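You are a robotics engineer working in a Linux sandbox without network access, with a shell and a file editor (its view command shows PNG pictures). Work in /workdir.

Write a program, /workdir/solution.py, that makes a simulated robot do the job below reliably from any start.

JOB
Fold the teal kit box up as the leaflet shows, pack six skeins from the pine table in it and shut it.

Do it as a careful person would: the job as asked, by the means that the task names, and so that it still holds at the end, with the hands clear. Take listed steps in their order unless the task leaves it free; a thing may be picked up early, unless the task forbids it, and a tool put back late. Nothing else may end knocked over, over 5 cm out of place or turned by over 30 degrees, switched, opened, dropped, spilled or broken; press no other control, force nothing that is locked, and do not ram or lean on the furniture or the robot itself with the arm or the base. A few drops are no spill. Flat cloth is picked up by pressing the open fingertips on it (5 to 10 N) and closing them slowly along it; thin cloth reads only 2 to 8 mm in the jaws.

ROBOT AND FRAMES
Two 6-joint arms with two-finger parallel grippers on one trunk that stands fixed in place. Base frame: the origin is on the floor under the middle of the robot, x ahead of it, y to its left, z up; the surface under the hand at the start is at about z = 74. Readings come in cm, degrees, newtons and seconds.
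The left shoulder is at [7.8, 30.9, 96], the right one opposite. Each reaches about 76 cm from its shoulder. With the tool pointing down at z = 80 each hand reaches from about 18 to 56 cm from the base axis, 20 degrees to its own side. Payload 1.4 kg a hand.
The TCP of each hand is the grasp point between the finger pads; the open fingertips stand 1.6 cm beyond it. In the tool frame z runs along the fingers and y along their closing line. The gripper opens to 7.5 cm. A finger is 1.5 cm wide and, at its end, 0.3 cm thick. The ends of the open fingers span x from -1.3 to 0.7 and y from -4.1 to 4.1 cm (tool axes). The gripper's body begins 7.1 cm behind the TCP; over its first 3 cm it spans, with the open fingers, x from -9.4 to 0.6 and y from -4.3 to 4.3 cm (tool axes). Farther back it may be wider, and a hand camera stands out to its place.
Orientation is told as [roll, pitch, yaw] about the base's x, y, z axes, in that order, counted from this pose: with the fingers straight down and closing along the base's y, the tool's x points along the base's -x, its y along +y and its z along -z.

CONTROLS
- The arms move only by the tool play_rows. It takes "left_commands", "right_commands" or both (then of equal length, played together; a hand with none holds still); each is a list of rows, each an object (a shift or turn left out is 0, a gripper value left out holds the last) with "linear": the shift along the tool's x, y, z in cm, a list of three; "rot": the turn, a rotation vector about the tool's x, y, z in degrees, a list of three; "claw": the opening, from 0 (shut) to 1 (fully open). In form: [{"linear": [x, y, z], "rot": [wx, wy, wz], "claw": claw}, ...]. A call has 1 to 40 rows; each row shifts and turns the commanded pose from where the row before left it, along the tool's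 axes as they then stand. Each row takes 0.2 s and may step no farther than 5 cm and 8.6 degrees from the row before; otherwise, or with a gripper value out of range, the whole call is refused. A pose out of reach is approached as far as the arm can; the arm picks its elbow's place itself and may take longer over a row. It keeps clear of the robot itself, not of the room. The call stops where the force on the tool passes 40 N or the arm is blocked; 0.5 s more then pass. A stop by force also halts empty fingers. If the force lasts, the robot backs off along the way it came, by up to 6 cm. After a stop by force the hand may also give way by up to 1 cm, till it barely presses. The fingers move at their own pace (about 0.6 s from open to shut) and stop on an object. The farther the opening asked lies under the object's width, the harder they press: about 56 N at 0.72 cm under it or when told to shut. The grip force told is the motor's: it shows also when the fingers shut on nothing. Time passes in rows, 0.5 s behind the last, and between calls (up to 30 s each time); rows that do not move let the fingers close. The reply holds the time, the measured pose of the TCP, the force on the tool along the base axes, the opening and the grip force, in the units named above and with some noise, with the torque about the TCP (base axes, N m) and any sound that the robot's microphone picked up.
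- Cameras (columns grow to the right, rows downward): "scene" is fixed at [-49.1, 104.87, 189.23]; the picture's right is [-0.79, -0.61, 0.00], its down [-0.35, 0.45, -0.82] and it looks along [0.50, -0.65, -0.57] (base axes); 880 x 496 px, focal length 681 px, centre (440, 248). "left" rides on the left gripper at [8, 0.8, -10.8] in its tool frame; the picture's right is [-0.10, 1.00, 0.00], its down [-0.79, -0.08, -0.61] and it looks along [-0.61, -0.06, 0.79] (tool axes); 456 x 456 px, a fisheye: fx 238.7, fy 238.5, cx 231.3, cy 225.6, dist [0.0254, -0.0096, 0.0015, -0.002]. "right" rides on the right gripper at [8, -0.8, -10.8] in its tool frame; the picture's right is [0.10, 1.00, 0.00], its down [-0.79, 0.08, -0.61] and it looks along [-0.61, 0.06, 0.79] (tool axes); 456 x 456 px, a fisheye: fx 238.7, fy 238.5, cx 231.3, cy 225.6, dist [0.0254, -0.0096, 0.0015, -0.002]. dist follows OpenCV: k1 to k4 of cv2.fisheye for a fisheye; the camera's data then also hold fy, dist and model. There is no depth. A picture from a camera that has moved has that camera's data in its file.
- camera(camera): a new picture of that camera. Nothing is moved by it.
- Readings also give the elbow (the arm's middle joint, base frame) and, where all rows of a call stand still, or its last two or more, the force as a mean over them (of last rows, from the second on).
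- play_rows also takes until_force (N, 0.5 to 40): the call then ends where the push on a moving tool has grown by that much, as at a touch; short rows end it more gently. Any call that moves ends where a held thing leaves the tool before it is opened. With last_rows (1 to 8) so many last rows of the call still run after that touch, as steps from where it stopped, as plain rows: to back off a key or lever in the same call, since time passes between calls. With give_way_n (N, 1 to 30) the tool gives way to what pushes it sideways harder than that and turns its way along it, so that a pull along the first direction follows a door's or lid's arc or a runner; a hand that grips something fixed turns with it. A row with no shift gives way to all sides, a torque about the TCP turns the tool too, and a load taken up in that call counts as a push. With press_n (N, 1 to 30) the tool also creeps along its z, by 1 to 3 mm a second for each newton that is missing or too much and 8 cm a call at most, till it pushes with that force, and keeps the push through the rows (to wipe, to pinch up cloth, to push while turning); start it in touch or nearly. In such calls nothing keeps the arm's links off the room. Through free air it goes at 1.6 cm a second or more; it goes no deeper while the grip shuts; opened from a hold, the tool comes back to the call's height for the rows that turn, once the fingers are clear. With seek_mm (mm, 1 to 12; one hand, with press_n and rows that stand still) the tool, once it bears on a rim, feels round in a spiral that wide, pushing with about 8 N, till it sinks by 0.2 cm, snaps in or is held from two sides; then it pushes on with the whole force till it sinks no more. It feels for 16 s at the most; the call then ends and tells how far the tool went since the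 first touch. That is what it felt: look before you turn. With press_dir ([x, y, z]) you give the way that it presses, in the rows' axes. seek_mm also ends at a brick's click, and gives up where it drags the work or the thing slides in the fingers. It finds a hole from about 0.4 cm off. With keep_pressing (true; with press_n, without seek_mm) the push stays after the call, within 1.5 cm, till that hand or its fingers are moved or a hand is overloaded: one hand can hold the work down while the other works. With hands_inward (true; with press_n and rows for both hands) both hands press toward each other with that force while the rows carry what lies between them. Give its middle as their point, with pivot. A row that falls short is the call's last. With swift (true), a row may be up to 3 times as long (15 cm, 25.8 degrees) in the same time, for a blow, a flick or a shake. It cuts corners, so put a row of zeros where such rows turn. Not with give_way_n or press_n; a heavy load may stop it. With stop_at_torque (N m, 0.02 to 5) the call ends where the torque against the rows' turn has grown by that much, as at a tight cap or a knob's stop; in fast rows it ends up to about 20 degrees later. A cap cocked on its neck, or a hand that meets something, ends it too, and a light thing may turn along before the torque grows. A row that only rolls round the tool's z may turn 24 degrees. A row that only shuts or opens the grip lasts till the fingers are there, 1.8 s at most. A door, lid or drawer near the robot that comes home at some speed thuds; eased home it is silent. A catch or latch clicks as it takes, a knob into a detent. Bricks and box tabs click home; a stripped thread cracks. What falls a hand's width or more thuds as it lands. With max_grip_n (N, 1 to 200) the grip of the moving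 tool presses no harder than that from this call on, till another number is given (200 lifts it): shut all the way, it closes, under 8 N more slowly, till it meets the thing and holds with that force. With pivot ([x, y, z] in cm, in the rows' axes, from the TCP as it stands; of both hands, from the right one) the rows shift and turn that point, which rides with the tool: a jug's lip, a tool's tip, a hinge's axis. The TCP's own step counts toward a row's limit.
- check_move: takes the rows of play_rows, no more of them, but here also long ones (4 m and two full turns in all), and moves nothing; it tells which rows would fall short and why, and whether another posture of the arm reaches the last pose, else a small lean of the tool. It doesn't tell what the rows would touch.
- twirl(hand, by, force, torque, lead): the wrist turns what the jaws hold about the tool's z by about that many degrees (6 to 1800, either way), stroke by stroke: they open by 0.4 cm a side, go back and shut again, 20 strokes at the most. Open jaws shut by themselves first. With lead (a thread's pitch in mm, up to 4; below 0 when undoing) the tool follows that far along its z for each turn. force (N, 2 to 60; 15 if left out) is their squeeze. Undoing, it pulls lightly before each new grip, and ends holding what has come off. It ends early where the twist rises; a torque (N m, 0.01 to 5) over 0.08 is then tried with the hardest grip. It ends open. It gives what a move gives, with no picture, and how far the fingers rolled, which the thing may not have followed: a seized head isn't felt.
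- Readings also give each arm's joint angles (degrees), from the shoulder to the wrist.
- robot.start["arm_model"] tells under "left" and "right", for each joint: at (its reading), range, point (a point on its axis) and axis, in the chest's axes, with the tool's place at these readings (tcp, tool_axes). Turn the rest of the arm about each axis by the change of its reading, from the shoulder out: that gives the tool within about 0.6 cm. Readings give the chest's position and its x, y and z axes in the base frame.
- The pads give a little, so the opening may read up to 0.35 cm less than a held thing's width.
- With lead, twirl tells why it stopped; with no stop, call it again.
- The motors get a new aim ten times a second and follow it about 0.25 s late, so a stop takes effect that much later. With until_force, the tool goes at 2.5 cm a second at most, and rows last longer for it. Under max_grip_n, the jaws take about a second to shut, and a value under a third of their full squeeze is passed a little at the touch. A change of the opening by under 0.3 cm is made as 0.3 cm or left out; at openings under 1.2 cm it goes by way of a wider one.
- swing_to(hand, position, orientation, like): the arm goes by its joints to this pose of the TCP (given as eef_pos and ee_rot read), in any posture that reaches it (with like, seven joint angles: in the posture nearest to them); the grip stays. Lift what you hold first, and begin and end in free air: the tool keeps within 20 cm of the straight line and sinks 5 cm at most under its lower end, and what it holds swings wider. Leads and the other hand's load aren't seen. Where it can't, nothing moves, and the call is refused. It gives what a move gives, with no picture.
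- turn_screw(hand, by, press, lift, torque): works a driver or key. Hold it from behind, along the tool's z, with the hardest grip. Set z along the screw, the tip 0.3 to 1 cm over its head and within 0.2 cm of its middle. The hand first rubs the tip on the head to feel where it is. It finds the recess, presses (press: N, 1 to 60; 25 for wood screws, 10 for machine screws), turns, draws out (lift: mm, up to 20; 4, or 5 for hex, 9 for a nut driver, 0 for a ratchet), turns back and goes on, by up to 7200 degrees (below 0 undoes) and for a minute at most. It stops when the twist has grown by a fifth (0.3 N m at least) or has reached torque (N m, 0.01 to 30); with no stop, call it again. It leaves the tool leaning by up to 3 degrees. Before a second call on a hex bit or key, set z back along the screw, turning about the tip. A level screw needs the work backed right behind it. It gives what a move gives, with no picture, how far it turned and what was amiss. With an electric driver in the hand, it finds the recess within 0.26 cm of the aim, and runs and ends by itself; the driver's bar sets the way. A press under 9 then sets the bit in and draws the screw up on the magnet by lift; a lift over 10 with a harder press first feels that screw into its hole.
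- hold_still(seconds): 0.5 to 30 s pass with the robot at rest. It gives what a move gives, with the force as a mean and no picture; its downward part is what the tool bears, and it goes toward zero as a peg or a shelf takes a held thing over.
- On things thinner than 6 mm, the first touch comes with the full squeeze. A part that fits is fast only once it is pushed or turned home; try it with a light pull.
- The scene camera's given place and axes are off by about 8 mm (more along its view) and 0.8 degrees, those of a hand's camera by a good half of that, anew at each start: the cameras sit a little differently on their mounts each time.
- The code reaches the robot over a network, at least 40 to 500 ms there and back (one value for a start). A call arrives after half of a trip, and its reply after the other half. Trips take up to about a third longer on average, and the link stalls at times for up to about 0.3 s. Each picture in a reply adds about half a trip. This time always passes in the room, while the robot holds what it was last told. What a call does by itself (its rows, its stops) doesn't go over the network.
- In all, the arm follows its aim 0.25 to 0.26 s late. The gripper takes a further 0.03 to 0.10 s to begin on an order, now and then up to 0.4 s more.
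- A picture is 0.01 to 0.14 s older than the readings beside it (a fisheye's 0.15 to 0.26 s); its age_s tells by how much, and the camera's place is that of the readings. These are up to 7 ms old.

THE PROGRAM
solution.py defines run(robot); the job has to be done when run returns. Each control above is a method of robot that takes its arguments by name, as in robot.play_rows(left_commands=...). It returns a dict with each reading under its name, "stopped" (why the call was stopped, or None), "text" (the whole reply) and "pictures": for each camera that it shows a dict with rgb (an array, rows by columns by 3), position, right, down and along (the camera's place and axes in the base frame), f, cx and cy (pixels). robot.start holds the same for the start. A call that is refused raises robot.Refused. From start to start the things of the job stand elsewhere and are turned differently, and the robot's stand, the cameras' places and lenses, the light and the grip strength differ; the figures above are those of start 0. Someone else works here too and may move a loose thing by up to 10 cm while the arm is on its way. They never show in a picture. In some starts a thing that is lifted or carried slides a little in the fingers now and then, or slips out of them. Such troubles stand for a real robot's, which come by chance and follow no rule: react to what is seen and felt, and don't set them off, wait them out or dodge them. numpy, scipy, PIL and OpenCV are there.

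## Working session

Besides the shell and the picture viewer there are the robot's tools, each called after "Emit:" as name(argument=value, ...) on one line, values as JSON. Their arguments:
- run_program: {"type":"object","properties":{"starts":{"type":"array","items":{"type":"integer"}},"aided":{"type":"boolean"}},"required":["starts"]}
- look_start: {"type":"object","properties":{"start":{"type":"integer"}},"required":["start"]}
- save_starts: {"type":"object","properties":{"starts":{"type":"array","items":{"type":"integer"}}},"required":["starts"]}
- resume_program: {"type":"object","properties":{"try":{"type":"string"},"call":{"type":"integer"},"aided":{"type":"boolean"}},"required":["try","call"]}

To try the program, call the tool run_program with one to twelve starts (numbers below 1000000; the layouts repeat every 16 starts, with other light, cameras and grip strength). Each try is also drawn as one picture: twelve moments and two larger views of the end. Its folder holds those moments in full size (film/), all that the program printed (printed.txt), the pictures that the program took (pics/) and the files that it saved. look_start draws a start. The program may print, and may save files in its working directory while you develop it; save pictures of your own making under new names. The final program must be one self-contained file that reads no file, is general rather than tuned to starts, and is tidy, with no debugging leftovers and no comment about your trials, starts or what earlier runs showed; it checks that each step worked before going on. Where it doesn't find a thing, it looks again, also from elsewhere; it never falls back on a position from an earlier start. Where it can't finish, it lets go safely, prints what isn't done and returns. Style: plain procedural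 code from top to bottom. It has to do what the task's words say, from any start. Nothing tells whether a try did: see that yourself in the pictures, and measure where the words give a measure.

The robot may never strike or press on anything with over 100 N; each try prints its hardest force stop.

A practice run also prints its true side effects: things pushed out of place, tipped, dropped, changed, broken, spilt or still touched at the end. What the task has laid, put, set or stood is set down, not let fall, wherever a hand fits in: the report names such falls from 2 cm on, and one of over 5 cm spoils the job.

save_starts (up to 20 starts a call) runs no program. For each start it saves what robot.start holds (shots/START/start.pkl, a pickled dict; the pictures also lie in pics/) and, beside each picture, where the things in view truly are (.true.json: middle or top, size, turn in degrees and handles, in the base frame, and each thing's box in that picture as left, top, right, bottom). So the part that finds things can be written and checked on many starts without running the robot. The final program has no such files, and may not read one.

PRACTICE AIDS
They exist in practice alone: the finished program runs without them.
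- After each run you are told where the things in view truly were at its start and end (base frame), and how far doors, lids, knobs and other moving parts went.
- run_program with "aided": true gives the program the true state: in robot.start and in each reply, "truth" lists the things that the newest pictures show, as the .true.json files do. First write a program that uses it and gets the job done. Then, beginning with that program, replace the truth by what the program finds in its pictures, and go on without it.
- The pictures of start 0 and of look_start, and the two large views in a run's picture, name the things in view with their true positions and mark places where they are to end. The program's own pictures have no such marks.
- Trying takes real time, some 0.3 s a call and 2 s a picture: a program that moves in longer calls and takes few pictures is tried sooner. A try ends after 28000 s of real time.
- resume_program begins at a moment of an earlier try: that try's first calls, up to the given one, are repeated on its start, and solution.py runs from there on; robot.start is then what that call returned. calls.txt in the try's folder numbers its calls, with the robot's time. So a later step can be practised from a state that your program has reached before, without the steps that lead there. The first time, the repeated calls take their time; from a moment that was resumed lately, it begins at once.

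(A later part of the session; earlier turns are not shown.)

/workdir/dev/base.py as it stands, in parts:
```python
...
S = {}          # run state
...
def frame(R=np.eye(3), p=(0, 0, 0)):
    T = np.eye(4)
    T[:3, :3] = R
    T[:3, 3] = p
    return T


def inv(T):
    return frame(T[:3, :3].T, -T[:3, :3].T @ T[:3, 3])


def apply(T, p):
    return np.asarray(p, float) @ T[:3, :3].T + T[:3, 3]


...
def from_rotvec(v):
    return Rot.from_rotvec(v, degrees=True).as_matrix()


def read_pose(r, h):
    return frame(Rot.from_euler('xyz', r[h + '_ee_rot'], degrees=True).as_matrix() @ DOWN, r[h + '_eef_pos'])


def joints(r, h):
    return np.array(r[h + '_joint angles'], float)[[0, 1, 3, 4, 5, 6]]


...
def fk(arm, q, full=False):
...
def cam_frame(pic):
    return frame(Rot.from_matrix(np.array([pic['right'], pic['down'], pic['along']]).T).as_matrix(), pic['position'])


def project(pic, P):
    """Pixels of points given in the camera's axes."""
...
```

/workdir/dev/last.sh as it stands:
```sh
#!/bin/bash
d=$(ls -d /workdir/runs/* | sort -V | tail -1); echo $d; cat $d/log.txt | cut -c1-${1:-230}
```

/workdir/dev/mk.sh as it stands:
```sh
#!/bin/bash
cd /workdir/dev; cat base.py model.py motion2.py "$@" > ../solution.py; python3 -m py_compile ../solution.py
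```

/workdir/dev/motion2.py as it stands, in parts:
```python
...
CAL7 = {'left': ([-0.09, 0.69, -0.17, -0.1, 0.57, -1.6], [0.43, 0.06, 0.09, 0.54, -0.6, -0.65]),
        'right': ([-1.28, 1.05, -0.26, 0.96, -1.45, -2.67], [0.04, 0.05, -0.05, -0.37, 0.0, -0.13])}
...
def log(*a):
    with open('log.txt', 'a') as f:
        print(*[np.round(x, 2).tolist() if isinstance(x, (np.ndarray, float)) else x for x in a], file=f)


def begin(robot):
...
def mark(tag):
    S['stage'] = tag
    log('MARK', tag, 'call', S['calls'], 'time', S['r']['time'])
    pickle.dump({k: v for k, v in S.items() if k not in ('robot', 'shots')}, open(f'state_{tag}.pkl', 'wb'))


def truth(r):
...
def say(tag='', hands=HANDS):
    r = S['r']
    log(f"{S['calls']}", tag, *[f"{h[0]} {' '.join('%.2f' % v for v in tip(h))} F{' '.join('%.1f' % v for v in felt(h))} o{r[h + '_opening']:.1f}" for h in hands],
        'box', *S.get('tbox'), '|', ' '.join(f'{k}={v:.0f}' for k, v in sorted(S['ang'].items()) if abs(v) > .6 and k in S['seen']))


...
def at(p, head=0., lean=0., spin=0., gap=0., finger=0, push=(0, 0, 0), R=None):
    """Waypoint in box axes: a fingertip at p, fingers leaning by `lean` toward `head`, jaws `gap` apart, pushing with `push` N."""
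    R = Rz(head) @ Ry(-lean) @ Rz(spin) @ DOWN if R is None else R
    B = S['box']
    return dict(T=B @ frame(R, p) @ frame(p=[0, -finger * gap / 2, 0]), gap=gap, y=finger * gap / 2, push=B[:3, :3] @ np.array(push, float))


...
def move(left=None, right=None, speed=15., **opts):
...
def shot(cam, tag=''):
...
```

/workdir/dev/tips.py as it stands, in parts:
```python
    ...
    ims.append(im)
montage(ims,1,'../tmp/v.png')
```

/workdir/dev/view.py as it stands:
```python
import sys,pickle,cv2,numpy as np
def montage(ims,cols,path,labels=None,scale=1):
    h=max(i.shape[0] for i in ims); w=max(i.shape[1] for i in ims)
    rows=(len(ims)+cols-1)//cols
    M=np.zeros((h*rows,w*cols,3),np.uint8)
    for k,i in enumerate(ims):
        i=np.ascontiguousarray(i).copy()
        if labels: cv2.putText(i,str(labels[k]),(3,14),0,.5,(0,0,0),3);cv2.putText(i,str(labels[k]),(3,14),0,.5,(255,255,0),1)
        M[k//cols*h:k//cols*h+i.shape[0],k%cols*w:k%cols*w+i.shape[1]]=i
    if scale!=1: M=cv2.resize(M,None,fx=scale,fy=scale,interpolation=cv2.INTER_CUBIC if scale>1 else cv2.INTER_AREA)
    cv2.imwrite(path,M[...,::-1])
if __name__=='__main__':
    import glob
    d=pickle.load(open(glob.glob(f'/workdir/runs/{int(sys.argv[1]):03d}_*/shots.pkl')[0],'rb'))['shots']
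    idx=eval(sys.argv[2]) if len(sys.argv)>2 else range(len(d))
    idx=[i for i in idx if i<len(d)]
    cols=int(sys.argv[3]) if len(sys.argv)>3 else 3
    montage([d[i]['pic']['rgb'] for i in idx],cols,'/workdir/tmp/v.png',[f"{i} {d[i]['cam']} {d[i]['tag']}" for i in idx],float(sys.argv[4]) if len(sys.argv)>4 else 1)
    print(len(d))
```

Emit:
run_program(starts=[7], aided=true)

```text
start 7: the program ran to its end; ended at 22 s after 14 calls; force stops 0; side effects: none; picture: runs/014_start7/film.png
truly, at the start (base frame, cm): teal kit box middle [38.8, 3.0, 74.1], turned -88.0 degrees; skein middle [23.3, -20.6, 75.3], turned -82.0 degrees; teal kit box inside top [39.0, 3.0, 74.3], turned -88.0 degrees; skein middle [47.6, 26.2, 75.3], turned -132.0 degrees; skein middle [30.4, 23.2, 75.3], turned -168.0 degrees; skein middle [47.4, -24.0, 75.3], turned 50.0 degrees; skein middle [39.3, 24.1, 75.3], turned -139.0 degrees; skein middle [30.8, -19.7, 75.3], turned -31.0 degrees; teal kit box right front ear middle [29.7, -9.3, 74.1], turned to -0.0 degrees (shut 90.0, open 0.0); teal kit box right side middle [39.2, -9.0, 74.1], turned to 0.0 degrees (shut 90.0, open 0.0); teal kit box left side middle [38.5, 15.0, 74.1], turned to 0.0 degrees (shut 90.0, open 0.0); teal kit box left front ear middle [29.0, 14.7, 74.1], turned to -0.0 degrees (shut 90.0, open 0.0); teal kit box front wall middle [29.5, 2.7, 74.1], turned to -0.0 degrees (shut 90.0, open 0.0); teal kit box wall top middle [26.8, 2.7, 74.1], turned to -0.0 degrees (shut 90.0, open 0.0); teal kit box inner wall middle [24.2, 2.6, 74.1], turned to -0.0 degrees (shut 90.0, open 0.0); teal kit box right back ear middle [48.4, -8.7, 74.1], turned to 0.0 degrees (shut 90.0, open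 0.0)
truly, at the end (base frame, cm): teal kit box middle [38.8, 3.0, 74.1], turned -88.0 degrees; skein middle [23.3, -20.6, 75.3], turned -82.0 degrees; teal kit box inside top [39.0, 3.0, 74.3], turned -88.0 degrees; skein middle [47.6, 26.2, 75.3], turned -132.0 degrees; skein middle [30.4, 23.2, 75.3], turned -168.0 degrees; skein middle [47.4, -24.0, 75.3], turned 50.0 degrees; skein middle [39.3, 24.1, 75.3], turned -139.0 degrees; skein middle [30.8, -19.7, 75.3], turned -31.0 degrees; teal kit box right side middle [39.2, -9.0, 74.1], turned to 0.0 degrees (shut 90.0, open 0.0); teal kit box left side middle [38.5, 15.0, 74.1], turned to 0.0 degrees (shut 90.0, open 0.0); teal kit box right back ear middle [48.4, -8.7, 74.1], turned to 0.0 degrees (shut 90.0, open 0.0); teal kit box right front ear middle [29.7, -9.3, 74.1], turned to -0.0 degrees (shut 90.0, open 0.0); teal kit box left back ear middle [47.7, 15.3, 74.1], turned to 0.0 degrees (shut 90.0, open 0.0); teal kit box left front ear middle [29.0, 14.7, 74.1], turned to -0.0 degrees (shut 90.0, open 0.0); teal kit box back wall middle [48.1, 3.3, 74.1], turned to -0.0 degrees (shut 90.0, open 0.0); teal kit box front wall middle [29.5, 2.7, 74.1], turned to -0.0 degrees (shut 90.0, open 0.0)
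truly, parts that move: teal kit box right front ear turns from 90 (shut) to 0 (open) degrees: -0 at the start, -0 to -0 on the way, -0 at the end; teal kit box right side turns from 90 (shut) to 0 (open) degrees: 0 at the start, 0 to 0 on the way, 0 at the end; teal kit box left side turns from 90 (shut) to 0 (open) degrees: 0 at the start, 0 to 0 on the way, 0 at the end; teal kit box left front ear turns from 90 (shut) to 0 (open) degrees: -0 at the start, -0 to -0 on the way, -0 at the end; teal kit box front wall turns from 90 (shut) to 0 (open) degrees: -0 at the start, -0 to -0 on the way, -0 at the end; teal kit box wall top turns from 90 (shut) to 0 (open) degrees: -0 at the start, -0 to -0 on the way, -0 at the end; teal kit box inner wall turns from 90 (shut) to 0 (open) degrees: -0 at the start, -0 to -0 on the way, -0 at the end; teal kit box right back ear turns from 90 (shut) to 0 (open) degrees: 0 at the start, 0 to 0 on the way, 0 at the end
```

```bash
cd /workdir/dev; cat > prof.py <<'E'
exec(open('base.py').read()+open('model.py').read()+open('motion2.py').read())
from view import montage
D=pickle.load(open('../runs/014_start7/shots.pkl','rb')); arms=D['arm']
def tp(r,h):
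    q=joints(r,h); return read_pose(r,h)@inv(fk(arms[h],q))@fk(arms[h],q+np.array(CAL7[h][0]))
ims=[]
for i,plane in ((0,'x'),(1,'y'),(2,'y')):
    s=D['shots'][i]; r=s['r']; c=CAL7['left'][1]
    C=tp(r,'left')@frame(from_rotvec(c[:3]),c[3:])@inv(read_pose(r,'left'))@cam_frame(s['pic'])
    C=tp(r,'left')@inv(read_pose(r,'left'))@cam_frame(s['pic'])
    T=tp(r,'right'); res=22
    z,u=np.meshgrid(np.arange(-24,4,1/res),np.arange(-12,12,1/res),indexing='ij')
    cy=apply(inv(T),C[:3,3]); print(cy)
    P=np.stack([u,0*u+np.sign(cy[1])*3.9,z],-1) if plane=='x' else np.stack([0*u,u,z],-1)
    m=project(s['pic'],apply(inv(C)@T,P)).astype(np.float32)
    A=cv2.remap(s['pic']['rgb'],m[...,0],m[...,1],cv2.INTER_CUBIC); A=(255*(A/255.)**.6).astype(np.uint8)
    for k in range(-24,5,2):
        cv2.line(A,(0,(k+24)*res),(24*res,(k+24)*res),(255,255,0) if k else (255,0,0),1); cv2.putText(A,str(k),(0,(k+24)*res-2),0,.4,(255,0,0))
    for k in range(-12,13,2):
        cv2.line(A,((k+12)*res,0),((k+12)*res,28*res),(255,255,0) if k else (255,0,0),1); cv2.putText(A,str(k),((k+12)*res+2,28*res-3),0,.4,(255,0,0))
    ims.append(A)
montage(ims,3,'../tmp/v.png')
E
python3 prof.py
```

```text
[-0.88524134 37.6751316  -2.77699318]
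[-37.83026469  -0.91204915  -3.29521213]
[37.66781667  4.08503725 -3.14188905]
```

View /workdir/tmp/v.png

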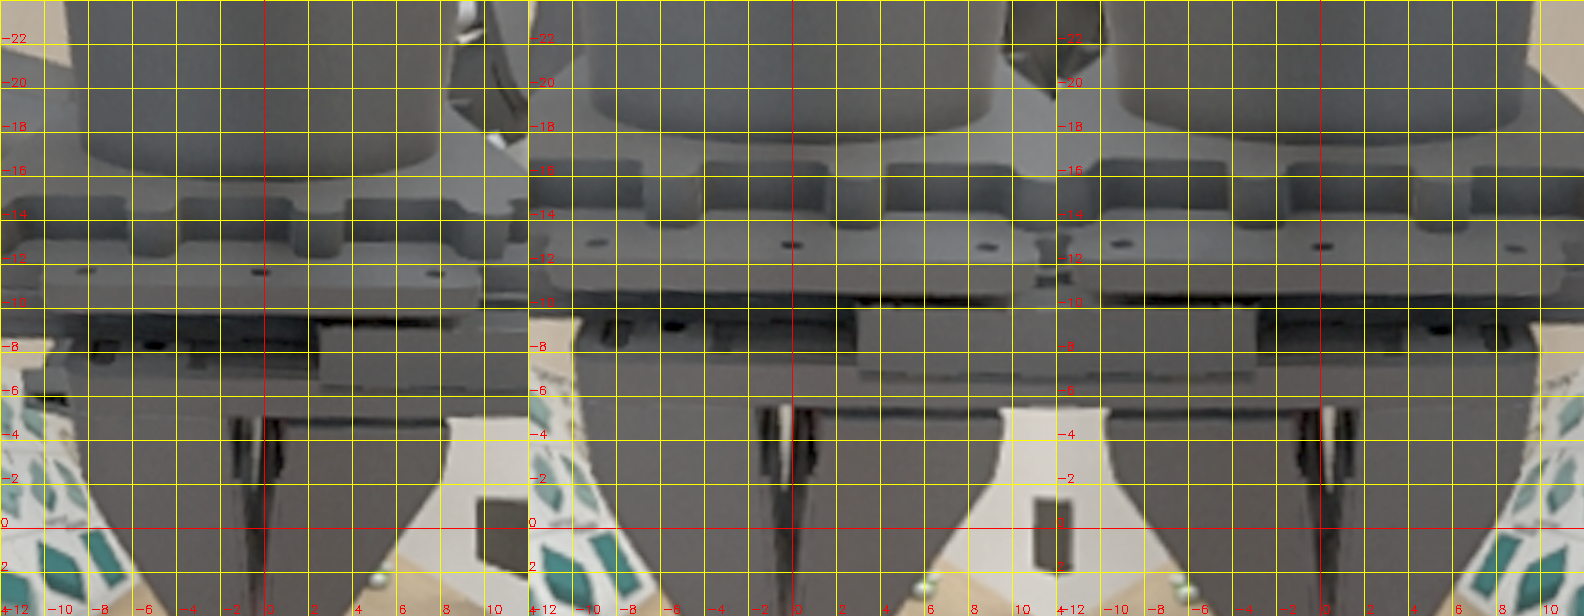

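```bash
cd /workdir/dev; cat > e6.py <<'E'

def run(robot):
    begin(robot)
    move(left=at([0, 10, 12], -90, 30, 180), right=at([0, -10, 12], 0, 0, 0, 7.5)) if 0 else None
    move(left=at([0, 8, 4], -90, 35, 0, 7.5), right=at([0, -10, 12], 0, 0, 0, 7.5))
    for sp, gap in ((0, 7.5), (90, 7.5), (-90, 7.5)):
        move(right=at([0, -8 - 4 * (sp == 90), 2], 0, 0, sp, gap)); say()
        shot('left', f'{sp}')
E
python3 view.py 14 "[0,1,4,5]" 4 .9
```

```text
6
```

View /workdir/tmp/v.png

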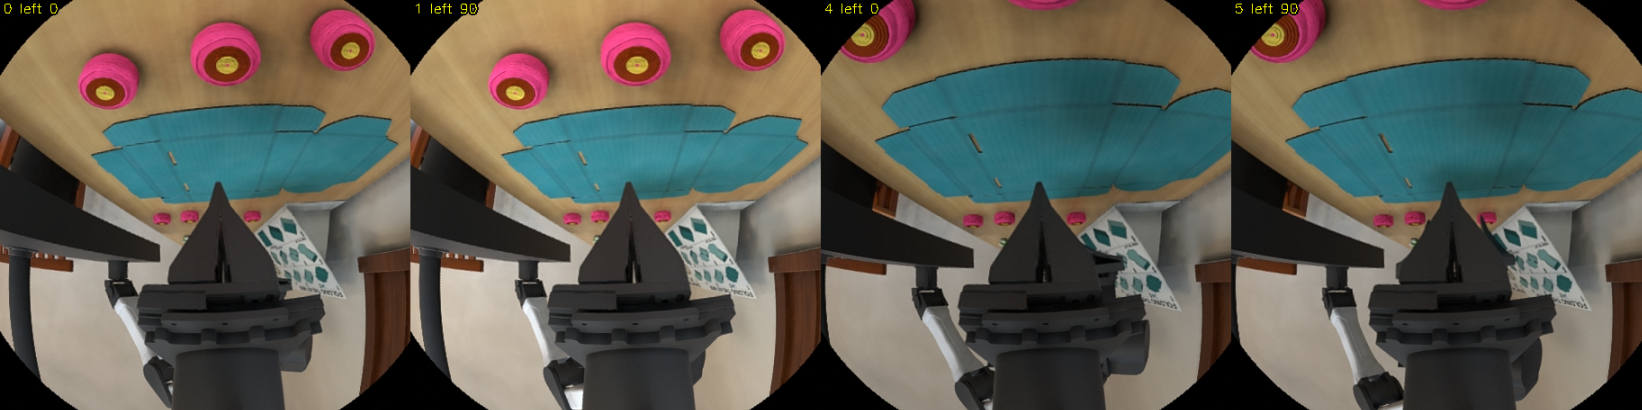

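```bash
cd /workdir/dev; cat > e6.py <<'E'

def run(robot):
    begin(robot)
    move(left=at([0, 10, 5], -90, 30, 70, 0), right=at([-3, -8, 12], 0, 0, 0, 7.5))
    for sp, gap in ((0, 7.5), (90, 7.5), (-90, 7.5)):
        move(right=at([-3, -6 - 4 * (sp == 90), 6], 0, 0, sp, gap)); say()
        shot('left', f'{sp}')
E
./mk.sh e6.py
```

```text
(no output)
```

Emit:
run_program(starts=[7], aided=true)

```text
start 7: the program ran to its end; ended at 13 s after 7 calls; force stops 0; side effects: none; picture: runs/015_start7/film.png
truly, at the start (base frame, cm): teal kit box middle [38.8, 3.0, 74.1], turned -88.0 degrees; skein middle [23.3, -20.6, 75.3], turned -82.0 degrees; teal kit box inside top [39.0, 3.0, 74.3], turned -88.0 degrees; skein middle [47.6, 26.2, 75.3], turned -132.0 degrees; skein middle [30.4, 23.2, 75.3], turned -168.0 degrees; skein middle [47.4, -24.0, 75.3], turned 50.0 degrees; skein middle [39.3, 24.1, 75.3], turned -139.0 degrees; skein middle [30.8, -19.7, 75.3], turned -31.0 degrees; teal kit box right front ear middle [29.7, -9.3, 74.1], turned to -0.0 degrees (shut 90.0, open 0.0); teal kit box right side middle [39.2, -9.0, 74.1], turned to 0.0 degrees (shut 90.0, open 0.0); teal kit box left side middle [38.5, 15.0, 74.1], turned to 0.0 degrees (shut 90.0, open 0.0); teal kit box left front ear middle [29.0, 14.7, 74.1], turned to -0.0 degrees (shut 90.0, open 0.0); teal kit box front wall middle [29.5, 2.7, 74.1], turned to -0.0 degrees (shut 90.0, open 0.0); teal kit box wall top middle [26.8, 2.7, 74.1], turned to -0.0 degrees (shut 90.0, open 0.0); teal kit box inner wall middle [24.2, 2.6, 74.1], turned to -0.0 degrees (shut 90.0, open 0.0); teal kit box right back ear middle [48.4, -8.7, 74.1], turned to 0.0 degrees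 (shut 90.0, open 0.0)
truly, at the end (base frame, cm): teal kit box middle [38.8, 3.0, 74.1], turned -88.0 degrees; skein middle [23.3, -20.6, 75.3], turned -82.0 degrees; teal kit box inside top [39.0, 3.0, 74.3], turned -88.0 degrees; skein middle [47.6, 26.2, 75.3], turned -132.0 degrees; skein middle [30.4, 23.2, 75.3], turned -168.0 degrees; skein middle [47.4, -24.0, 75.3], turned 50.0 degrees; skein middle [39.3, 24.1, 75.3], turned -139.0 degrees; skein middle [30.8, -19.7, 75.3], turned -31.0 degrees; teal kit box left side middle [38.5, 15.0, 74.1], turned to 0.0 degrees (shut 90.0, open 0.0); teal kit box right side middle [39.2, -9.0, 74.1], turned to 0.0 degrees (shut 90.0, open 0.0); teal kit box right front ear middle [29.7, -9.3, 74.1], turned to -0.0 degrees (shut 90.0, open 0.0); teal kit box left front ear middle [29.0, 14.7, 74.1], turned to -0.0 degrees (shut 90.0, open 0.0); teal kit box left back ear middle [47.7, 15.3, 74.1], turned to 0.0 degrees (shut 90.0, open 0.0); teal kit box front wall middle [29.5, 2.7, 74.1], turned to -0.0 degrees (shut 90.0, open 0.0); teal kit box wall top middle [26.8, 2.7, 74.1], turned to -0.0 degrees (shut 90.0, open 0.0); teal kit box right back ear middle [48.4, -8.7, 74.1], turned to 0.0 degrees (shut 90.0, open 0.0)
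truly, parts that move: teal kit box right front ear turns from 90 (shut) to 0 (open) degrees: -0 at the start, -0 to -0 on the way, -0 at the end; teal kit box right side turns from 90 (shut) to 0 (open) degrees: 0 at the start, 0 to 0 on the way, 0 at the end; teal kit box left side turns from 90 (shut) to 0 (open) degrees: 0 at the start, 0 to 0 on the way, 0 at the end; teal kit box left front ear turns from 90 (shut) to 0 (open) degrees: -0 at the start, -0 to -0 on the way, -0 at the end; teal kit box front wall turns from 90 (shut) to 0 (open) degrees: -0 at the start, -0 to -0 on the way, -0 at the end; teal kit box wall top turns from 90 (shut) to 0 (open) degrees: -0 at the start, -0 to -0 on the way, -0 at the end; teal kit box inner wall turns from 90 (shut) to 0 (open) degrees: -0 at the start, -0 to -0 on the way, -0 at the end; teal kit box right back ear turns from 90 (shut) to 0 (open) degrees: 0 at the start, 0 to 0 on the way, 0 at the end
```

```bash
cd /workdir/dev; sed -i 's/014_start7/015_start7/; s/^montage(ims,3/montage(ims,3/' prof.py; python3 prof.py
```

```text
[ 4.3323322  25.43525951 -6.49234491]
[-29.43644752   4.35487861  -6.9499863 ]
[26.3690223   0.20349179 -6.79382004]
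```

View /workdir/tmp/v.png

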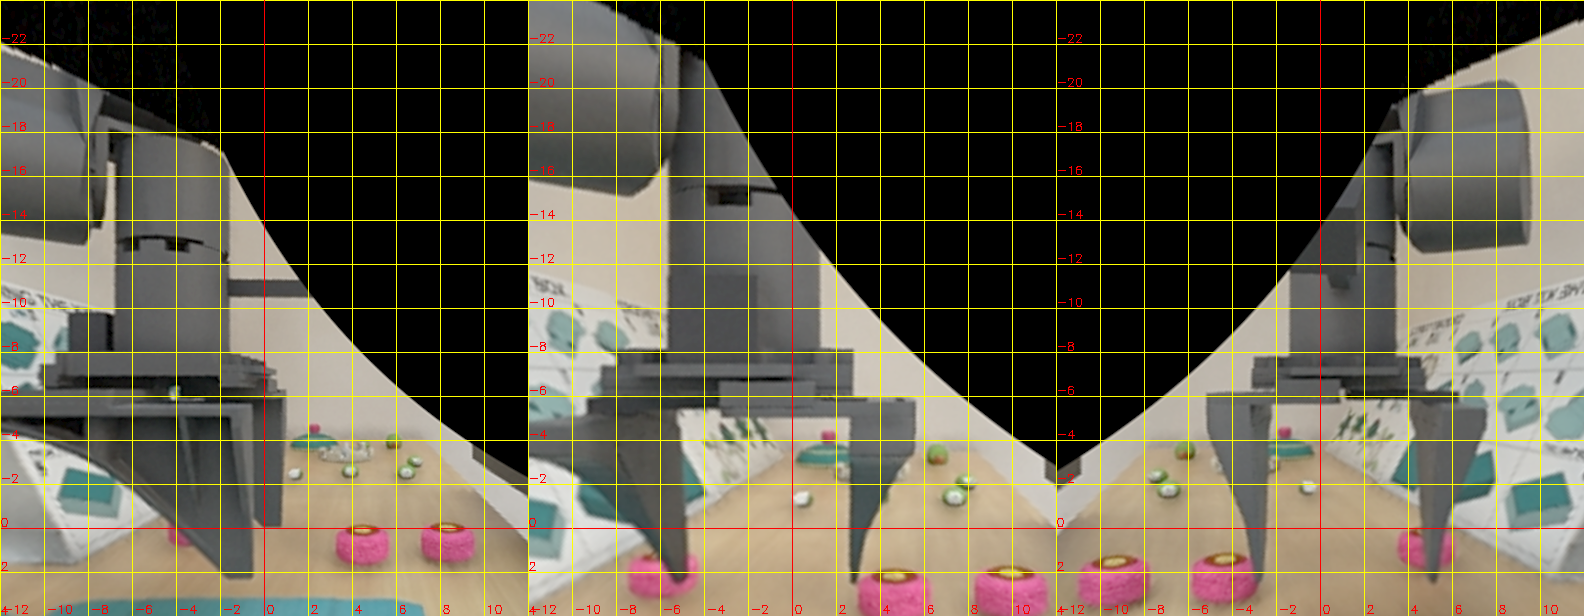

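```bash
cd /workdir/dev
cat > f1.py <<'E'

HAND = {1: 'left', -1: 'right'}
def sind(a): return np.sin(np.radians(a))
def cosd(a): return np.cos(np.radians(a))
def go(s, ws, **k): return move(**{HAND[s]: ws}, **k)
def mat(s, p, head=0., lean=0., spin=0., gap=0., finger=0, push=(0, 0, 0)):
    """As at(), told for the left hand and mirrored for the right."""
    m = np.array([1, s, 1])
    return at(np.array(p) * m, head * s, lean, spin * s, gap, finger * s, np.array(push) * m)
def park(s): go(s, mat(s, [-4, 22, 16], -90, 10, 90, 7.5))
def hold(s, x, y, force=22, head=-90, lean=30, spin=90):
    w = lambda z, f=0: mat(s, [x, y, z], head, lean, spin, push=(0, 0, -f))
    go(s, w(10)); go(s, [w(1), w(-.2, 3), w(-.2, force)], speed=8)
    S['hold' + HAND[s]] = [w(-.2), w(10)]
def unhold(s): go(s, S['hold' + HAND[s]])

def fold_side(s, top=138):
    H = [HAND[s]]
    t = lambda p, lean, f=(0, 0, 0): mat(s, p, -90, lean, 90, 7.5, 1, f)
    arc = lambda a, r=4.7: np.array([0, 9.65 + r * cosd(a), r * sind(a)])
    z0 = np.array([0, -.3, -.42])
    go(s, [t([0, 15.5, 8], 8), t([0, 15.5, 1.5], 8)])
    go(s, [t([0, 15.2, -.4], 8, [0, 0, -2]), t(arc(0) + z0, 8, [0, -2, -2]), t(arc(0) + z0, 8, [0, -9, -1])], speed=5); say('edge', H)
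    go(s, [t(arc(5) + z0, 8, [0, -10, 2.5]), t(arc(24) + z0, 8, [0, -10, 2.5])], speed=8); say('lift', H)
    go(s, [t(arc(10) + z0, 8, [0, -4, 1]), t([0, 15.5, .5], 20), t([0, 15.5, 0], 40)]); say('rest', H)
    go(s, [t([0, 15.2, -.4], 40, [0, 0, -1.5]), t([0, 13.3, -.4], 40, [0, -4, -1])], speed=5); say('under', H)
    f = lambda a, n, u: [0, -(n * cosd(a) + u * sind(a)), -n * sind(a) + u * cosd(a)]
    w = lambda a, r, n, u: t(arc(a, r) + [0, 0, -.3], 40, f(a, n, u))
    go(s, [w(20, 4.3, 4, 3.5), w(35, 4.1, 3, 4), w(50, 3.7, 2, 4)] + [w(a, 3.7, 0, 4) for a in np.linspace(65, top, 6)], speed=8); say('top', H)
    go(s, [w(a, 3.7, 0, 0) for a in (top - 20, top - 40, 70)] + [t([0, 13, 9], 20)], speed=10); say('free', H)

def fold_ear(s, e, top):
    """e = -1 front, +1 back."""
    H = [HAND[s]]
    def w(a, z=2.4, u=0., head=None):
        d = np.array([e * cosd(a), -sind(a), 0]); n = np.array([-e * sind(a), -cosd(a), 0])
        hd = np.interp(a, [0, 135], [-125, -45] if e < 0 else [10, -135])
        return mat(s, np.array([e * 6.55, 9.65, z]) + 3.6 * d - .8 * n, 0, 0, hd, push=n * u)
    go(s, [w(-30, 8), w(-30)])
    go(s, [w(a, u=1.5) for a in np.linspace(0, top, 10)], speed=8); say('top', H)
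    go(s, [w(a) for a in np.linspace(top, top - 70, 5)] + [w(top - 70, 8)], speed=10); say('free', H)
E
cat > e7.py <<'E'

def run(robot):
    begin(robot)
    hold(1, 0, 4); fold_side(-1); unhold(1); park(1)
    hold(-1, 0, 3); fold_side(1); unhold(-1); mark('sides')
    hold(-1, 3, 3); fold_ear(1, -1, 130); shot('left'); shot('right'); unhold(-1); park(-1)
    hold(1, 3, 3); fold_ear(-1, -1, 130); shot('right'); mark('ears')
E
./mk.sh f1.py e7.py
```

```text
(no output)
```

Emit:
run_program(starts=[7], aided=true)

```text
start 7: the program ran to its end; ended at 81 s after 36 calls; force stops 0; side effects: kit box is still touched; picture: runs/016_start7/film.png
truly, at the start (base frame, cm): teal kit box middle [38.8, 3.0, 74.1], turned -88.0 degrees; skein middle [23.3, -20.6, 75.3], turned -82.0 degrees; teal kit box inside top [39.0, 3.0, 74.3], turned -88.0 degrees; skein middle [47.6, 26.2, 75.3], turned -132.0 degrees; skein middle [30.4, 23.2, 75.3], turned -168.0 degrees; skein middle [47.4, -24.0, 75.3], turned 50.0 degrees; skein middle [39.3, 24.1, 75.3], turned -139.0 degrees; skein middle [30.8, -19.7, 75.3], turned -31.0 degrees; teal kit box right front ear middle [29.7, -9.3, 74.1], turned to -0.0 degrees (shut 90.0, open 0.0); teal kit box right side middle [39.2, -9.0, 74.1], turned to 0.0 degrees (shut 90.0, open 0.0); teal kit box left side middle [38.5, 15.0, 74.1], turned to 0.0 degrees (shut 90.0, open 0.0); teal kit box left front ear middle [29.0, 14.7, 74.1], turned to -0.0 degrees (shut 90.0, open 0.0); teal kit box front wall middle [29.5, 2.7, 74.1], turned to -0.0 degrees (shut 90.0, open 0.0); teal kit box wall top middle [26.8, 2.7, 74.1], turned to -0.0 degrees (shut 90.0, open 0.0); teal kit box inner wall middle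 [24.2, 2.6, 74.1], turned to -0.0 degrees (shut 90.0, open 0.0); teal kit box right back ear middle [48.4, -8.7, 74.1], turned to 0.0 degrees (shut 90.0, open 0.0)
truly, at the end (base frame, cm): teal kit box middle [38.9, 3.0, 74.1], turned -88.0 degrees; skein middle [23.3, -20.6, 75.3], turned -82.0 degrees; teal kit box inside top [39.1, 3.0, 74.3], turned -88.0 degrees; skein middle [47.6, 26.2, 75.3], turned -132.0 degrees; skein middle [30.4, 23.2, 75.3], turned -168.0 degrees; skein middle [47.4, -24.0, 75.3], turned 50.0 degrees; skein middle [39.4, 24.3, 75.3], turned -137.0 degrees; skein middle [30.8, -19.7, 75.3], turned -31.0 degrees; teal kit box left side middle [38.6, 13.5, 76.4], turned to 68.6 degrees (shut 90.0, open 0.0); teal kit box back wall middle [48.2, 3.3, 74.1], turned to 0.0 degrees (shut 90.0, open 0.0); teal kit box right front ear middle [29.7, -7.8, 76.3], turned to -0.6 degrees (shut 90.0, open 0.0); teal kit box left back ear middle [47.8, 13.9, 76.3], turned to -1.3 degrees (shut 90.0, open 0.0); teal kit box right side middle [39.2, -7.5, 76.3], turned to 68.2 degrees (shut 90.0, open 0.0); teal kit box front wall middle [29.6, 2.7, 74.2], turned to 0.1 degrees (shut 90.0, open 0.0); teal kit box wall top middle [26.9, 2.7, 74.2], turned to 0.2 degrees (shut 90.0, open 0.0); teal kit box inner wall middle [24.3, 2.6, 74.2], turned to 1.3 degrees (shut 90.0, open 0.0)
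truly, parts that move: teal kit box right front ear turns from 90 (shut) to 0 (open) degrees: -0 at the start, -1.5 to 11.7 on the way, -0.6 at the end; teal kit box right side turns from 90 (shut) to 0 (open) degrees: 0 at the start, 0 to 135.3 on the way, 68.2 at the end; teal kit box left side turns from 90 (shut) to 0 (open) degrees: 0 at the start, 0 to 135.5 on the way, 68.6 at the end; teal kit box left front ear turns from 90 (shut) to 0 (open) degrees: -0 at the start, -1.9 to 14.3 on the way, 1.1 at the end; teal kit box front wall turns from 90 (shut) to 0 (open) degrees: -0 at the start, -0 to 0.1 on the way, 0.1 at the end; teal kit box wall top turns from 90 (shut) to 0 (open) degrees: -0 at the start, -0.1 to 0.2 on the way, 0.2 at the end; teal kit box inner wall turns from 90 (shut) to 0 (open) degrees: -0 at the start, -0 to 1.3 on the way, 1.3 at the end; teal kit box right back ear turns from 90 (shut) to 0 (open) degrees: 0 at the start, -1.4 to 0 on the way, -1.3 at the end
```

```bash
cd /workdir; dev/last.sh; python3 dev/view.py 16
```

```text
/workdir/runs/016_start7
4 edge r -0.08 -13.98 -0.37 F0.2 9.0 -3.1 o7.5 box 38.8 3.0 74.1 2.0 0 | 
5 lift r 0.07 -13.52 1.66 F-0.1 10.0 1.4 o7.5 box 38.8 3.0 74.1 2.0 0 | sideR=25
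6 rest r 0.08 -15.48 0.12 F0.0 -0.2 0.8 o7.5 box 38.8 3.0 74.1 2.0 0 | sideR=8
7 under r 0.06 -13.48 -0.33 F-0.0 5.1 -2.7 o7.5 box 38.8 3.0 74.1 2.0 0 | sideR=12
8 top r 0.15 -7.15 2.14 F-0.1 3.5 -3.5 o7.5 box 38.8 3.0 74.1 2.0 0 | bearR=-1 fearR=-2 sideR=135
9 free r -0.05 -12.97 8.88 F0.1 -0.2 0.8 o7.5 box 38.8 3.0 74.1 2.0 0 | bearR=-1 sideR=68
15 edge l -0.24 13.86 -0.34 F0.1 -8.4 -0.3 o7.5 box 38.8 3.0 74.1 2.0 0 | bearR=-1 fearR=-1 sideR=68
16 lift l -0.16 13.48 1.73 F0.4 -9.5 1.2 o7.5 box 38.8 3.0 74.1 2.0 0 | bearR=-1 fearR=-1 sideL=25 sideR=68
17 rest l -0.24 15.65 -0.00 F0.2 -0.3 0.1 o7.5 box 38.8 3.0 74.1 2.0 0 | bearR=-1 fearR=-1 sideL=6 sideR=68
18 under l -0.23 13.60 -0.19 F-0.3 -6.1 -4.6 o7.5 box 38.8 3.0 74.1 2.0 0 | bearR=-1 fearR=-1 sideL=10 sideR=68
19 top l -0.12 7.09 2.32 F0.5 -3.8 -3.4 o7.5 box 38.8 3.0 74.1 2.0 0 | bearL=-2 bearR=-1 fearL=-2 fearR=-1 sideL=136 sideR=68
20 free l 0.06 13.08 8.95 F-0.0 -0.1 0.3 o7.5 box 38.8 3.0 74.1 2.0 0 | bearL=-1 bearR=-1 fearR=-1 sideL=69 sideR=68
MARK sides call 21 time 41.3
25 top l -9.83 9.31 3.87 F6.8 -1.5 -5.9 o0.0 box 38.8 3.0 74.1 2.0 0 | bearR=-1 fearL=14 sideL=97 sideR=68
26 free l -8.99 7.24 8.17 F-0.5 -0.5 0.2 o0.0 box 38.8 3.0 74.1 2.0 0 | bearR=-1 fearL=1 sideL=69 sideR=68
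34 top r -9.48 -9.45 3.86 F6.7 2.0 -6.2 o0.0 box 38.9 3.0 74.1 2.0 0 | bearL=-1 fearR=12 inner=1 sideL=69 sideR=99
35 free r -8.54 -7.01 8.10 F-0.7 0.5 0.3 o0.0 box 38.9 3.0 74.1 2.0 0 | bearL=-1 inner=1 sideL=69 sideR=68
MARK ears call 36 time 80.4
3
```

```bash
cd /workdir/dev
cat > e7.py <<'E'

def run(robot):
    begin(robot)
    s = 1; H = ['left']
    hold(-1, 0, 3)
    t = lambda p, lean, f=(0, 0, 0): mat(s, p, -90, lean, 90, 7.5, 1, f)
    arc = lambda a, r=4.7: np.array([0, 9.65 + r * cosd(a), r * sind(a)])
    f = lambda a, n, u: [0, -(n * cosd(a) + u * sind(a)), -n * sind(a) + u * cosd(a)]
    w = lambda a, r, n, u: t(arc(a, r) + [0, 0, -.3], 40, f(a, n, u))
    go(s, [t([0, 14, 8], 40), w(45, 3.7, 0, 0)])
    def wait(n):
        while n > 0:
            truth(robot.hold_still(seconds=min(n, 30))); S['calls'] += 1; n -= 30
    for top, u, n in ((138, 4, 0), (138, 4, 0), (138, 4, 5), (138, 4, 30), (138, 4, 90), (150, 12, 2), (150, 25, 2)):
        go(s, [w(a, 3.7, 0, 4) for a in np.linspace(65, 135, 6)] + [w(top, 3.7, 0, u)], speed=8); wait(n); say((top, u, n), H)
        go(s, [w(a, 3.7, 0, 0) for a in np.linspace(120, 45, 5)], speed=10); a = S['ang']['sideL']; wait(10); log('rest', a, S['ang']['sideL'])
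    wait(60); log('rest', S['ang']['sideL'])
E
./mk.sh f1.py e7.py
```

```text
(no output)
```

Emit:
resume_program(try="016_start7", call=21, aided=true)

```text
start 7: the program ran to its end; ended at 343 s after 33 calls; force stops 0; side effects: kit box is still touched; picture: runs/017_start7/film.png
truly, at the start (base frame, cm): teal kit box middle [38.8, 3.0, 74.1], turned -88.0 degrees; skein middle [23.3, -20.6, 75.3], turned -82.0 degrees; teal kit box inside top [39.0, 3.0, 74.3], turned -88.0 degrees; skein middle [47.6, 26.2, 75.3], turned -132.0 degrees; skein middle [30.4, 23.2, 75.3], turned -168.0 degrees; skein middle [47.4, -24.0, 75.3], turned 50.0 degrees; skein middle [39.3, 24.1, 75.3], turned -139.0 degrees; skein middle [30.8, -19.7, 75.3], turned -31.0 degrees; teal kit box right front ear middle [29.7, -9.3, 74.1], turned to -0.0 degrees (shut 90.0, open 0.0); teal kit box right side middle [39.2, -9.0, 74.1], turned to 0.0 degrees (shut 90.0, open 0.0); teal kit box left side middle [38.5, 15.0, 74.1], turned to 0.0 degrees (shut 90.0, open 0.0); teal kit box left front ear middle [29.0, 14.7, 74.1], turned to -0.0 degrees (shut 90.0, open 0.0); teal kit box front wall middle [29.5, 2.7, 74.1], turned to -0.0 degrees (shut 90.0, open 0.0); teal kit box wall top middle [26.8, 2.7, 74.1], turned to -0.0 degrees (shut 90.0, open 0.0); teal kit box inner wall middle [24.2, 2.6, 74.1], turned to -0.0 degrees (shut 90.0, open 0.0); teal kit box right back ear middle [48.4, -8.7, 74.1], turned to 0.0 degrees (shut 90.0, open 0.0)
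truly, at the end (base frame, cm): teal kit box middle [38.9, 2.9, 74.1], turned -88.0 degrees; skein middle [23.3, -20.6, 75.3], turned -82.0 degrees; teal kit box inside top [39.1, 2.9, 74.3], turned -88.0 degrees; skein middle [47.6, 26.2, 75.3], turned -132.0 degrees; skein middle [30.4, 23.2, 75.3], turned -168.0 degrees; skein middle [47.4, -24.0, 75.3], turned 50.0 degrees; skein middle [39.4, 24.3, 75.3], turned -137.0 degrees; skein middle [30.8, -19.7, 75.3], turned -31.0 degrees; teal kit box left side middle [38.6, 12.5, 76.5], turned to 92.8 degrees (shut 90.0, open 0.0); teal kit box right side middle [39.2, -7.6, 76.3], turned to 68.1 degrees (shut 90.0, open 0.0); teal kit box left front ear middle [29.8, 14.1, 76.6], turned to -40.4 degrees (shut 90.0, open 0.0); teal kit box front wall middle [29.6, 2.7, 74.2], turned to 0.0 degrees (shut 90.0, open 0.0); teal kit box left back ear middle [47.2, 14.4, 76.6], turned to -40.2 degrees (shut 90.0, open 0.0); teal kit box back wall middle [48.2, 3.2, 74.1], turned to 0.0 degrees (shut 90.0, open 0.0); teal kit box right front ear middle [29.7, -7.9, 76.3], turned to -1.2 degrees (shut 90.0, open 0.0); teal kit box right back ear middle [48.4, -7.4, 76.3], turned to -1.2 degrees (shut 90.0, open 0.0)
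truly, parts that move: teal kit box right front ear turns from 90 (shut) to 0 (open) degrees: -0 at the start, -1.5 to -0 on the way, -1.2 at the end; teal kit box right side turns from 90 (shut) to 0 (open) degrees: 0 at the start, 0 to 135.3 on the way, 68.1 at the end; teal kit box left side turns from 90 (shut) to 0 (open) degrees: 0 at the start, 0 to 160.7 on the way, 92.8 at the end; teal kit box left front ear turns from 90 (shut) to 0 (open) degrees: -0 at the start, -77.9 to -0 on the way, -40.4 at the end; teal kit box front wall turns from 90 (shut) to 0 (open) degrees: -0 at the start, -0 to -0 on the way, 0 at the end; teal kit box wall top turns from 90 (shut) to 0 (open) degrees: -0 at the start, -0 to -0 on the way, -0 at the end; teal kit box inner wall turns from 90 (shut) to 0 (open) degrees: -0 at the start, -0 to -0 on the way, -0 at the end; teal kit box right back ear turns from 90 (shut) to 0 (open) degrees: 0 at the start, -1.4 to 0 on the way, -1.2 at the end
```

```bash
cd /workdir; dev/last.sh
```

```text
/workdir/runs/017_start7
resumed /workdir/runs/016_start7/state_sides.pkl
25 (138, 4, 0) l -0.15 6.79 2.57 F0.2 -3.4 -4.8 o7.5 box 38.8 3.0 74.1 2.0 0 | bearL=-4 bearR=-1 fearL=-4 fearR=-1 sideL=136 sideR=68
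rest 72.4 72.4
28 (138, 4, 0) l 0.00 6.65 2.70 F0.0 -2.9 -4.6 o7.5 box 38.8 3.0 74.1 2.0 0 | bearL=-4 bearR=-1 fearL=-4 fearR=-1 sideL=136 sideR=68
rest 75.0 75.0
32 (138, 4, 5) l -0.13 6.58 2.79 F0.3 -3.1 -5.2 o7.5 box 38.8 3.0 74.1 2.0 0 | bearL=-4 bearR=-1 fearL=-4 fearR=-1 sideL=137 sideR=68
rest 80.5 80.5
36 (138, 4, 30) l -0.13 6.50 2.84 F0.5 -3.4 -5.8 o7.5 box 38.8 3.0 74.1 2.0 0 | bearL=-6 bearR=-1 fearL=-6 fearR=-1 sideL=138 sideR=68
rest 81.9 81.9
42 (138, 4, 90) l -0.14 6.49 2.82 F0.4 -3.1 -5.4 o7.5 box 38.9 2.9 74.1 2.0 0 | bearL=-7 bearR=-1 fearL=-7 fearR=-1 sideL=138 sideR=68
rest 82.1 82.1
46 (150, 12, 2) l -0.11 6.34 2.26 F0.2 -7.6 -13.5 o7.5 box 38.9 2.9 74.1 2.0 0 | bearL=-28 bearR=-1 fearL=-28 fearR=-1 sideL=147 sideR=68
rest 85.5 85.5
50 (150, 25, 2) l -0.15 5.69 1.79 F0.1 -11.1 -20.4 o7.4 box 38.9 2.9 74.1 2.0 0 | bearL=-77 bearR=-1 fearL=-78 fearR=-1 sideL=161 sideR=68
rest 92.9 92.8
rest 92.8
```

```bash
cd /workdir/dev
python3 - <<'E'
s=open('f1.py').read()
s=s[:s.index('def fold_ear')]
s=s.replace("say('top', H)\n","wait(6); say('top', H)\n").replace("top=138","top=136")
s+='''
def wait(n):
    S['r'] = S['robot'].hold_still(seconds=n); truth(S['r']); S['calls'] += 1

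def fold_ear(s, e, top, first=35):
    """e = -1 front, +1 back."""
    H = [HAND[s]]
    def w(a, gap=0., z=2.5, off=0.):
        d = np.array([e * cosd(a), -sind(a), 0]); n = np.array([-e * sind(a), -cosd(a), 0])
        return mat(s, np.array([e * 6.55, 9.75, z]) + 3.2 * d - off * n, 0, 0, np.degrees(np.arctan2(d[1], d[0])), gap)
    a0 = first if e < 0 else 0
    off = 3.2 * sind(a0) * .7
    go(s, [w(a0, 5.5, 8, off), w(a0, 5.5, 2.5, off)]); say('down', H)
    go(s, [w(a0), w(a0)], speed=5, max_grip_n=20); say('pinch', H)
    go(s, [w(a) for a in np.linspace(a0, top, 10)], speed=8); wait(6); say('top', H)
    go(s, [w(a) for a in np.linspace(top, top * .6, 5)], speed=8)
    go(s, [w(top * .6, 3), w(top * .6, 3, 8)], speed=10); say('free', H)
'''
open('f1.py','w').write(s)
E
cat > e7.py <<'E'

def run(robot):
    begin(robot)
    hold(1, 0, 4); fold_side(-1); unhold(1); park(1)
    hold(-1, 0, 3); fold_side(1); unhold(-1); mark('sides')
    hold(-1, 4, 3, 12); fold_ear(1, -1, 140); shot('left'); shot('right'); unhold(-1); park(-1)
    hold(1, 4, 3, 12); fold_ear(-1, -1, 140); shot('right'); mark('ears')
E
./mk.sh f1.py e7.py
```

```text
(no output)
```

Emit:
run_program(starts=[7], aided=true)

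```text
start 7: the program ran to its end; ended at 114 s after 44 calls; force stops 0; side effects: kit box is still touched; picture: runs/018_start7/film.png
truly, at the start (base frame, cm): teal kit box middle [38.8, 3.0, 74.1], turned -88.0 degrees; skein middle [23.3, -20.6, 75.3], turned -82.0 degrees; teal kit box inside top [39.0, 3.0, 74.3], turned -88.0 degrees; skein middle [47.6, 26.2, 75.3], turned -132.0 degrees; skein middle [30.4, 23.2, 75.3], turned -168.0 degrees; skein middle [47.4, -24.0, 75.3], turned 50.0 degrees; skein middle [39.3, 24.1, 75.3], turned -139.0 degrees; skein middle [30.8, -19.7, 75.3], turned -31.0 degrees; teal kit box right front ear middle [29.7, -9.3, 74.1], turned to -0.0 degrees (shut 90.0, open 0.0); teal kit box right side middle [39.2, -9.0, 74.1], turned to 0.0 degrees (shut 90.0, open 0.0); teal kit box left side middle [38.5, 15.0, 74.1], turned to 0.0 degrees (shut 90.0, open 0.0); teal kit box left front ear middle [29.0, 14.7, 74.1], turned to -0.0 degrees (shut 90.0, open 0.0); teal kit box front wall middle [29.5, 2.7, 74.1], turned to -0.0 degrees (shut 90.0, open 0.0); teal kit box wall top middle [26.8, 2.7, 74.1], turned to -0.0 degrees (shut 90.0, open 0.0); teal kit box inner wall middle [24.2, 2.6, 74.1], turned to -0.0 degrees (shut 90.0, open 0.0); teal kit box right back ear middle [48.4, -8.7, 74.1], turned to 0.0 degrees (shut 90.0, open 0.0)
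truly, at the end (base frame, cm): teal kit box middle [38.9, 2.9, 74.1], turned -88.0 degrees; skein middle [23.3, -20.6, 75.3], turned -82.0 degrees; teal kit box inside top [39.1, 2.9, 74.3], turned -88.0 degrees; skein middle [47.6, 26.2, 75.3], turned -132.0 degrees; skein middle [30.4, 23.2, 75.3], turned -168.0 degrees; skein middle [47.4, -24.0, 75.3], turned 50.0 degrees; skein middle [39.3, 24.1, 75.3], turned -138.0 degrees; skein middle [30.8, -19.7, 75.3], turned -31.0 degrees; teal kit box right front ear middle [32.1, -4.5, 77.0], turned to 81.8 degrees (shut 90.0, open 0.0); teal kit box back wall middle [48.2, 3.2, 74.1], turned to 0.0 degrees (shut 90.0, open 0.0); teal kit box left side middle [38.6, 13.0, 76.5], turned to 79.2 degrees (shut 90.0, open 0.0); teal kit box left back ear middle [47.8, 13.3, 76.4], turned to -1.3 degrees (shut 90.0, open 0.0); teal kit box right side middle [39.2, -7.2, 76.5], turned to 79.5 degrees (shut 90.0, open 0.0); teal kit box left front ear middle [31.7, 9.9, 77.0], turned to 81.6 degrees (shut 90.0, open 0.0); teal kit box front wall middle [29.6, 2.6, 74.2], turned to 0.0 degrees (shut 90.0, open 0.0); teal kit box wall top middle [26.9, 2.5, 74.2], turned to -0.0 degrees (shut 90.0, open 0.0)
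truly, parts that move: teal kit box right front ear turns from 90 (shut) to 0 (open) degrees: -0 at the start, -2.6 to 139.4 on the way, 81.8 at the end; teal kit box right side turns from 90 (shut) to 0 (open) degrees: 0 at the start, 0 to 135.7 on the way, 79.5 at the end; teal kit box left side turns from 90 (shut) to 0 (open) degrees: 0 at the start, 0 to 135.2 on the way, 79.2 at the end; teal kit box left front ear turns from 90 (shut) to 0 (open) degrees: -0 at the start, -1.7 to 139.1 on the way, 81.6 at the end; teal kit box front wall turns from 90 (shut) to 0 (open) degrees: -0 at the start, -0 to -0 on the way, 0 at the end; teal kit box wall top turns from 90 (shut) to 0 (open) degrees: -0 at the start, -0 to -0 on the way, -0 at the end; teal kit box inner wall turns from 90 (shut) to 0 (open) degrees: -0 at the start, -0 to -0 on the way, -0 at the end; teal kit box right back ear turns from 90 (shut) to 0 (open) degrees: 0 at the start, -2.6 to 0 on the way, -1.2 at the end
```

```bash
cd /workdir; dev/last.sh | grep -v -e edge -e lift -e under; python3 dev/view.py 18
```

```text
/workdir/runs/018_start7
6 rest r 0.07 -15.49 0.10 F0.0 0.0 0.2 o7.5 box 38.8 3.0 74.1 2.0 0 | sideR=8
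9 top r 0.08 -7.09 2.21 F-0.1 3.0 -2.7 o7.5 box 38.8 3.0 74.1 2.0 0 | bearR=-3 fearR=-3 sideR=136
10 free r -0.11 -12.97 8.83 F0.2 -0.2 0.8 o7.5 box 38.8 3.0 74.1 2.0 0 | bearR=-1 sideR=79
18 rest l -0.16 15.65 -0.05 F-0.0 -0.3 0.0 o7.5 box 38.8 2.9 74.1 2.0 0 | bearR=-1 fearR=-1 sideL=7 sideR=79
21 top l -0.03 7.02 2.37 F0.3 -3.4 -3.4 o7.5 box 38.8 2.9 74.1 2.0 0 | bearL=-2 bearR=-1 fearL=-2 fearR=-1 sideL=135 sideR=79
22 free l -0.07 13.03 8.93 F-0.0 0.3 0.7 o7.5 box 38.8 2.9 74.1 2.0 0 | bearR=-1 fearL=-1 fearR=-1 sideL=79 sideR=79
MARK sides call 23 time 54.5
26 down l -9.94 8.88 2.21 F0.2 0.1 -0.8 o5.4 box 38.8 2.9 74.1 2.0 0 | bearR=-1 fearL=-1 sideL=79 sideR=79
27 pinch l -9.92 8.70 2.23 F0.9 -0.8 0.4 o2.6 box 38.8 2.9 74.1 2.0 0 | bearR=-1 fearL=13 sideL=82 sideR=79
29 top l -3.80 7.49 2.25 F-0.1 0.4 -0.1 o0.2 box 38.8 3.0 74.1 1.0 0 | bearL=-1 bearR=-1 fearL=139 sideL=88 sideR=79
31 free l -6.92 6.59 8.07 F0.2 -0.2 0.3 o3.0 box 38.8 3.0 74.1 1.0 0 | bearR=-1 fearL=82 sideL=79 sideR=79
38 down r -10.12 -9.05 2.35 F0.2 -0.2 -0.8 o5.4 box 38.8 3.0 74.1 1.0 0 | bearL=-1 fearR=-1 sideL=79 sideR=79
39 pinch r -9.93 -8.50 2.34 F1.4 0.5 -2.1 o2.6 box 38.8 3.0 74.1 1.0 0 | bearL=-1 fearR=13 sideL=79 sideR=83
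41 top r -3.90 -7.57 2.24 F-0.2 -0.3 1.1 o0.2 box 38.9 2.9 74.1 2.0 0 | bearL=-1 fearL=82 fearR=139 sideL=79 sideR=88
43 free r -7.03 -6.44 7.90 F0.3 -0.1 0.5 o3.0 box 38.9 2.9 74.1 2.0 0 | bearL=-1 fearL=82 fearR=82 sideL=79 sideR=80
MARK ears call 44 time 114.2
3
```

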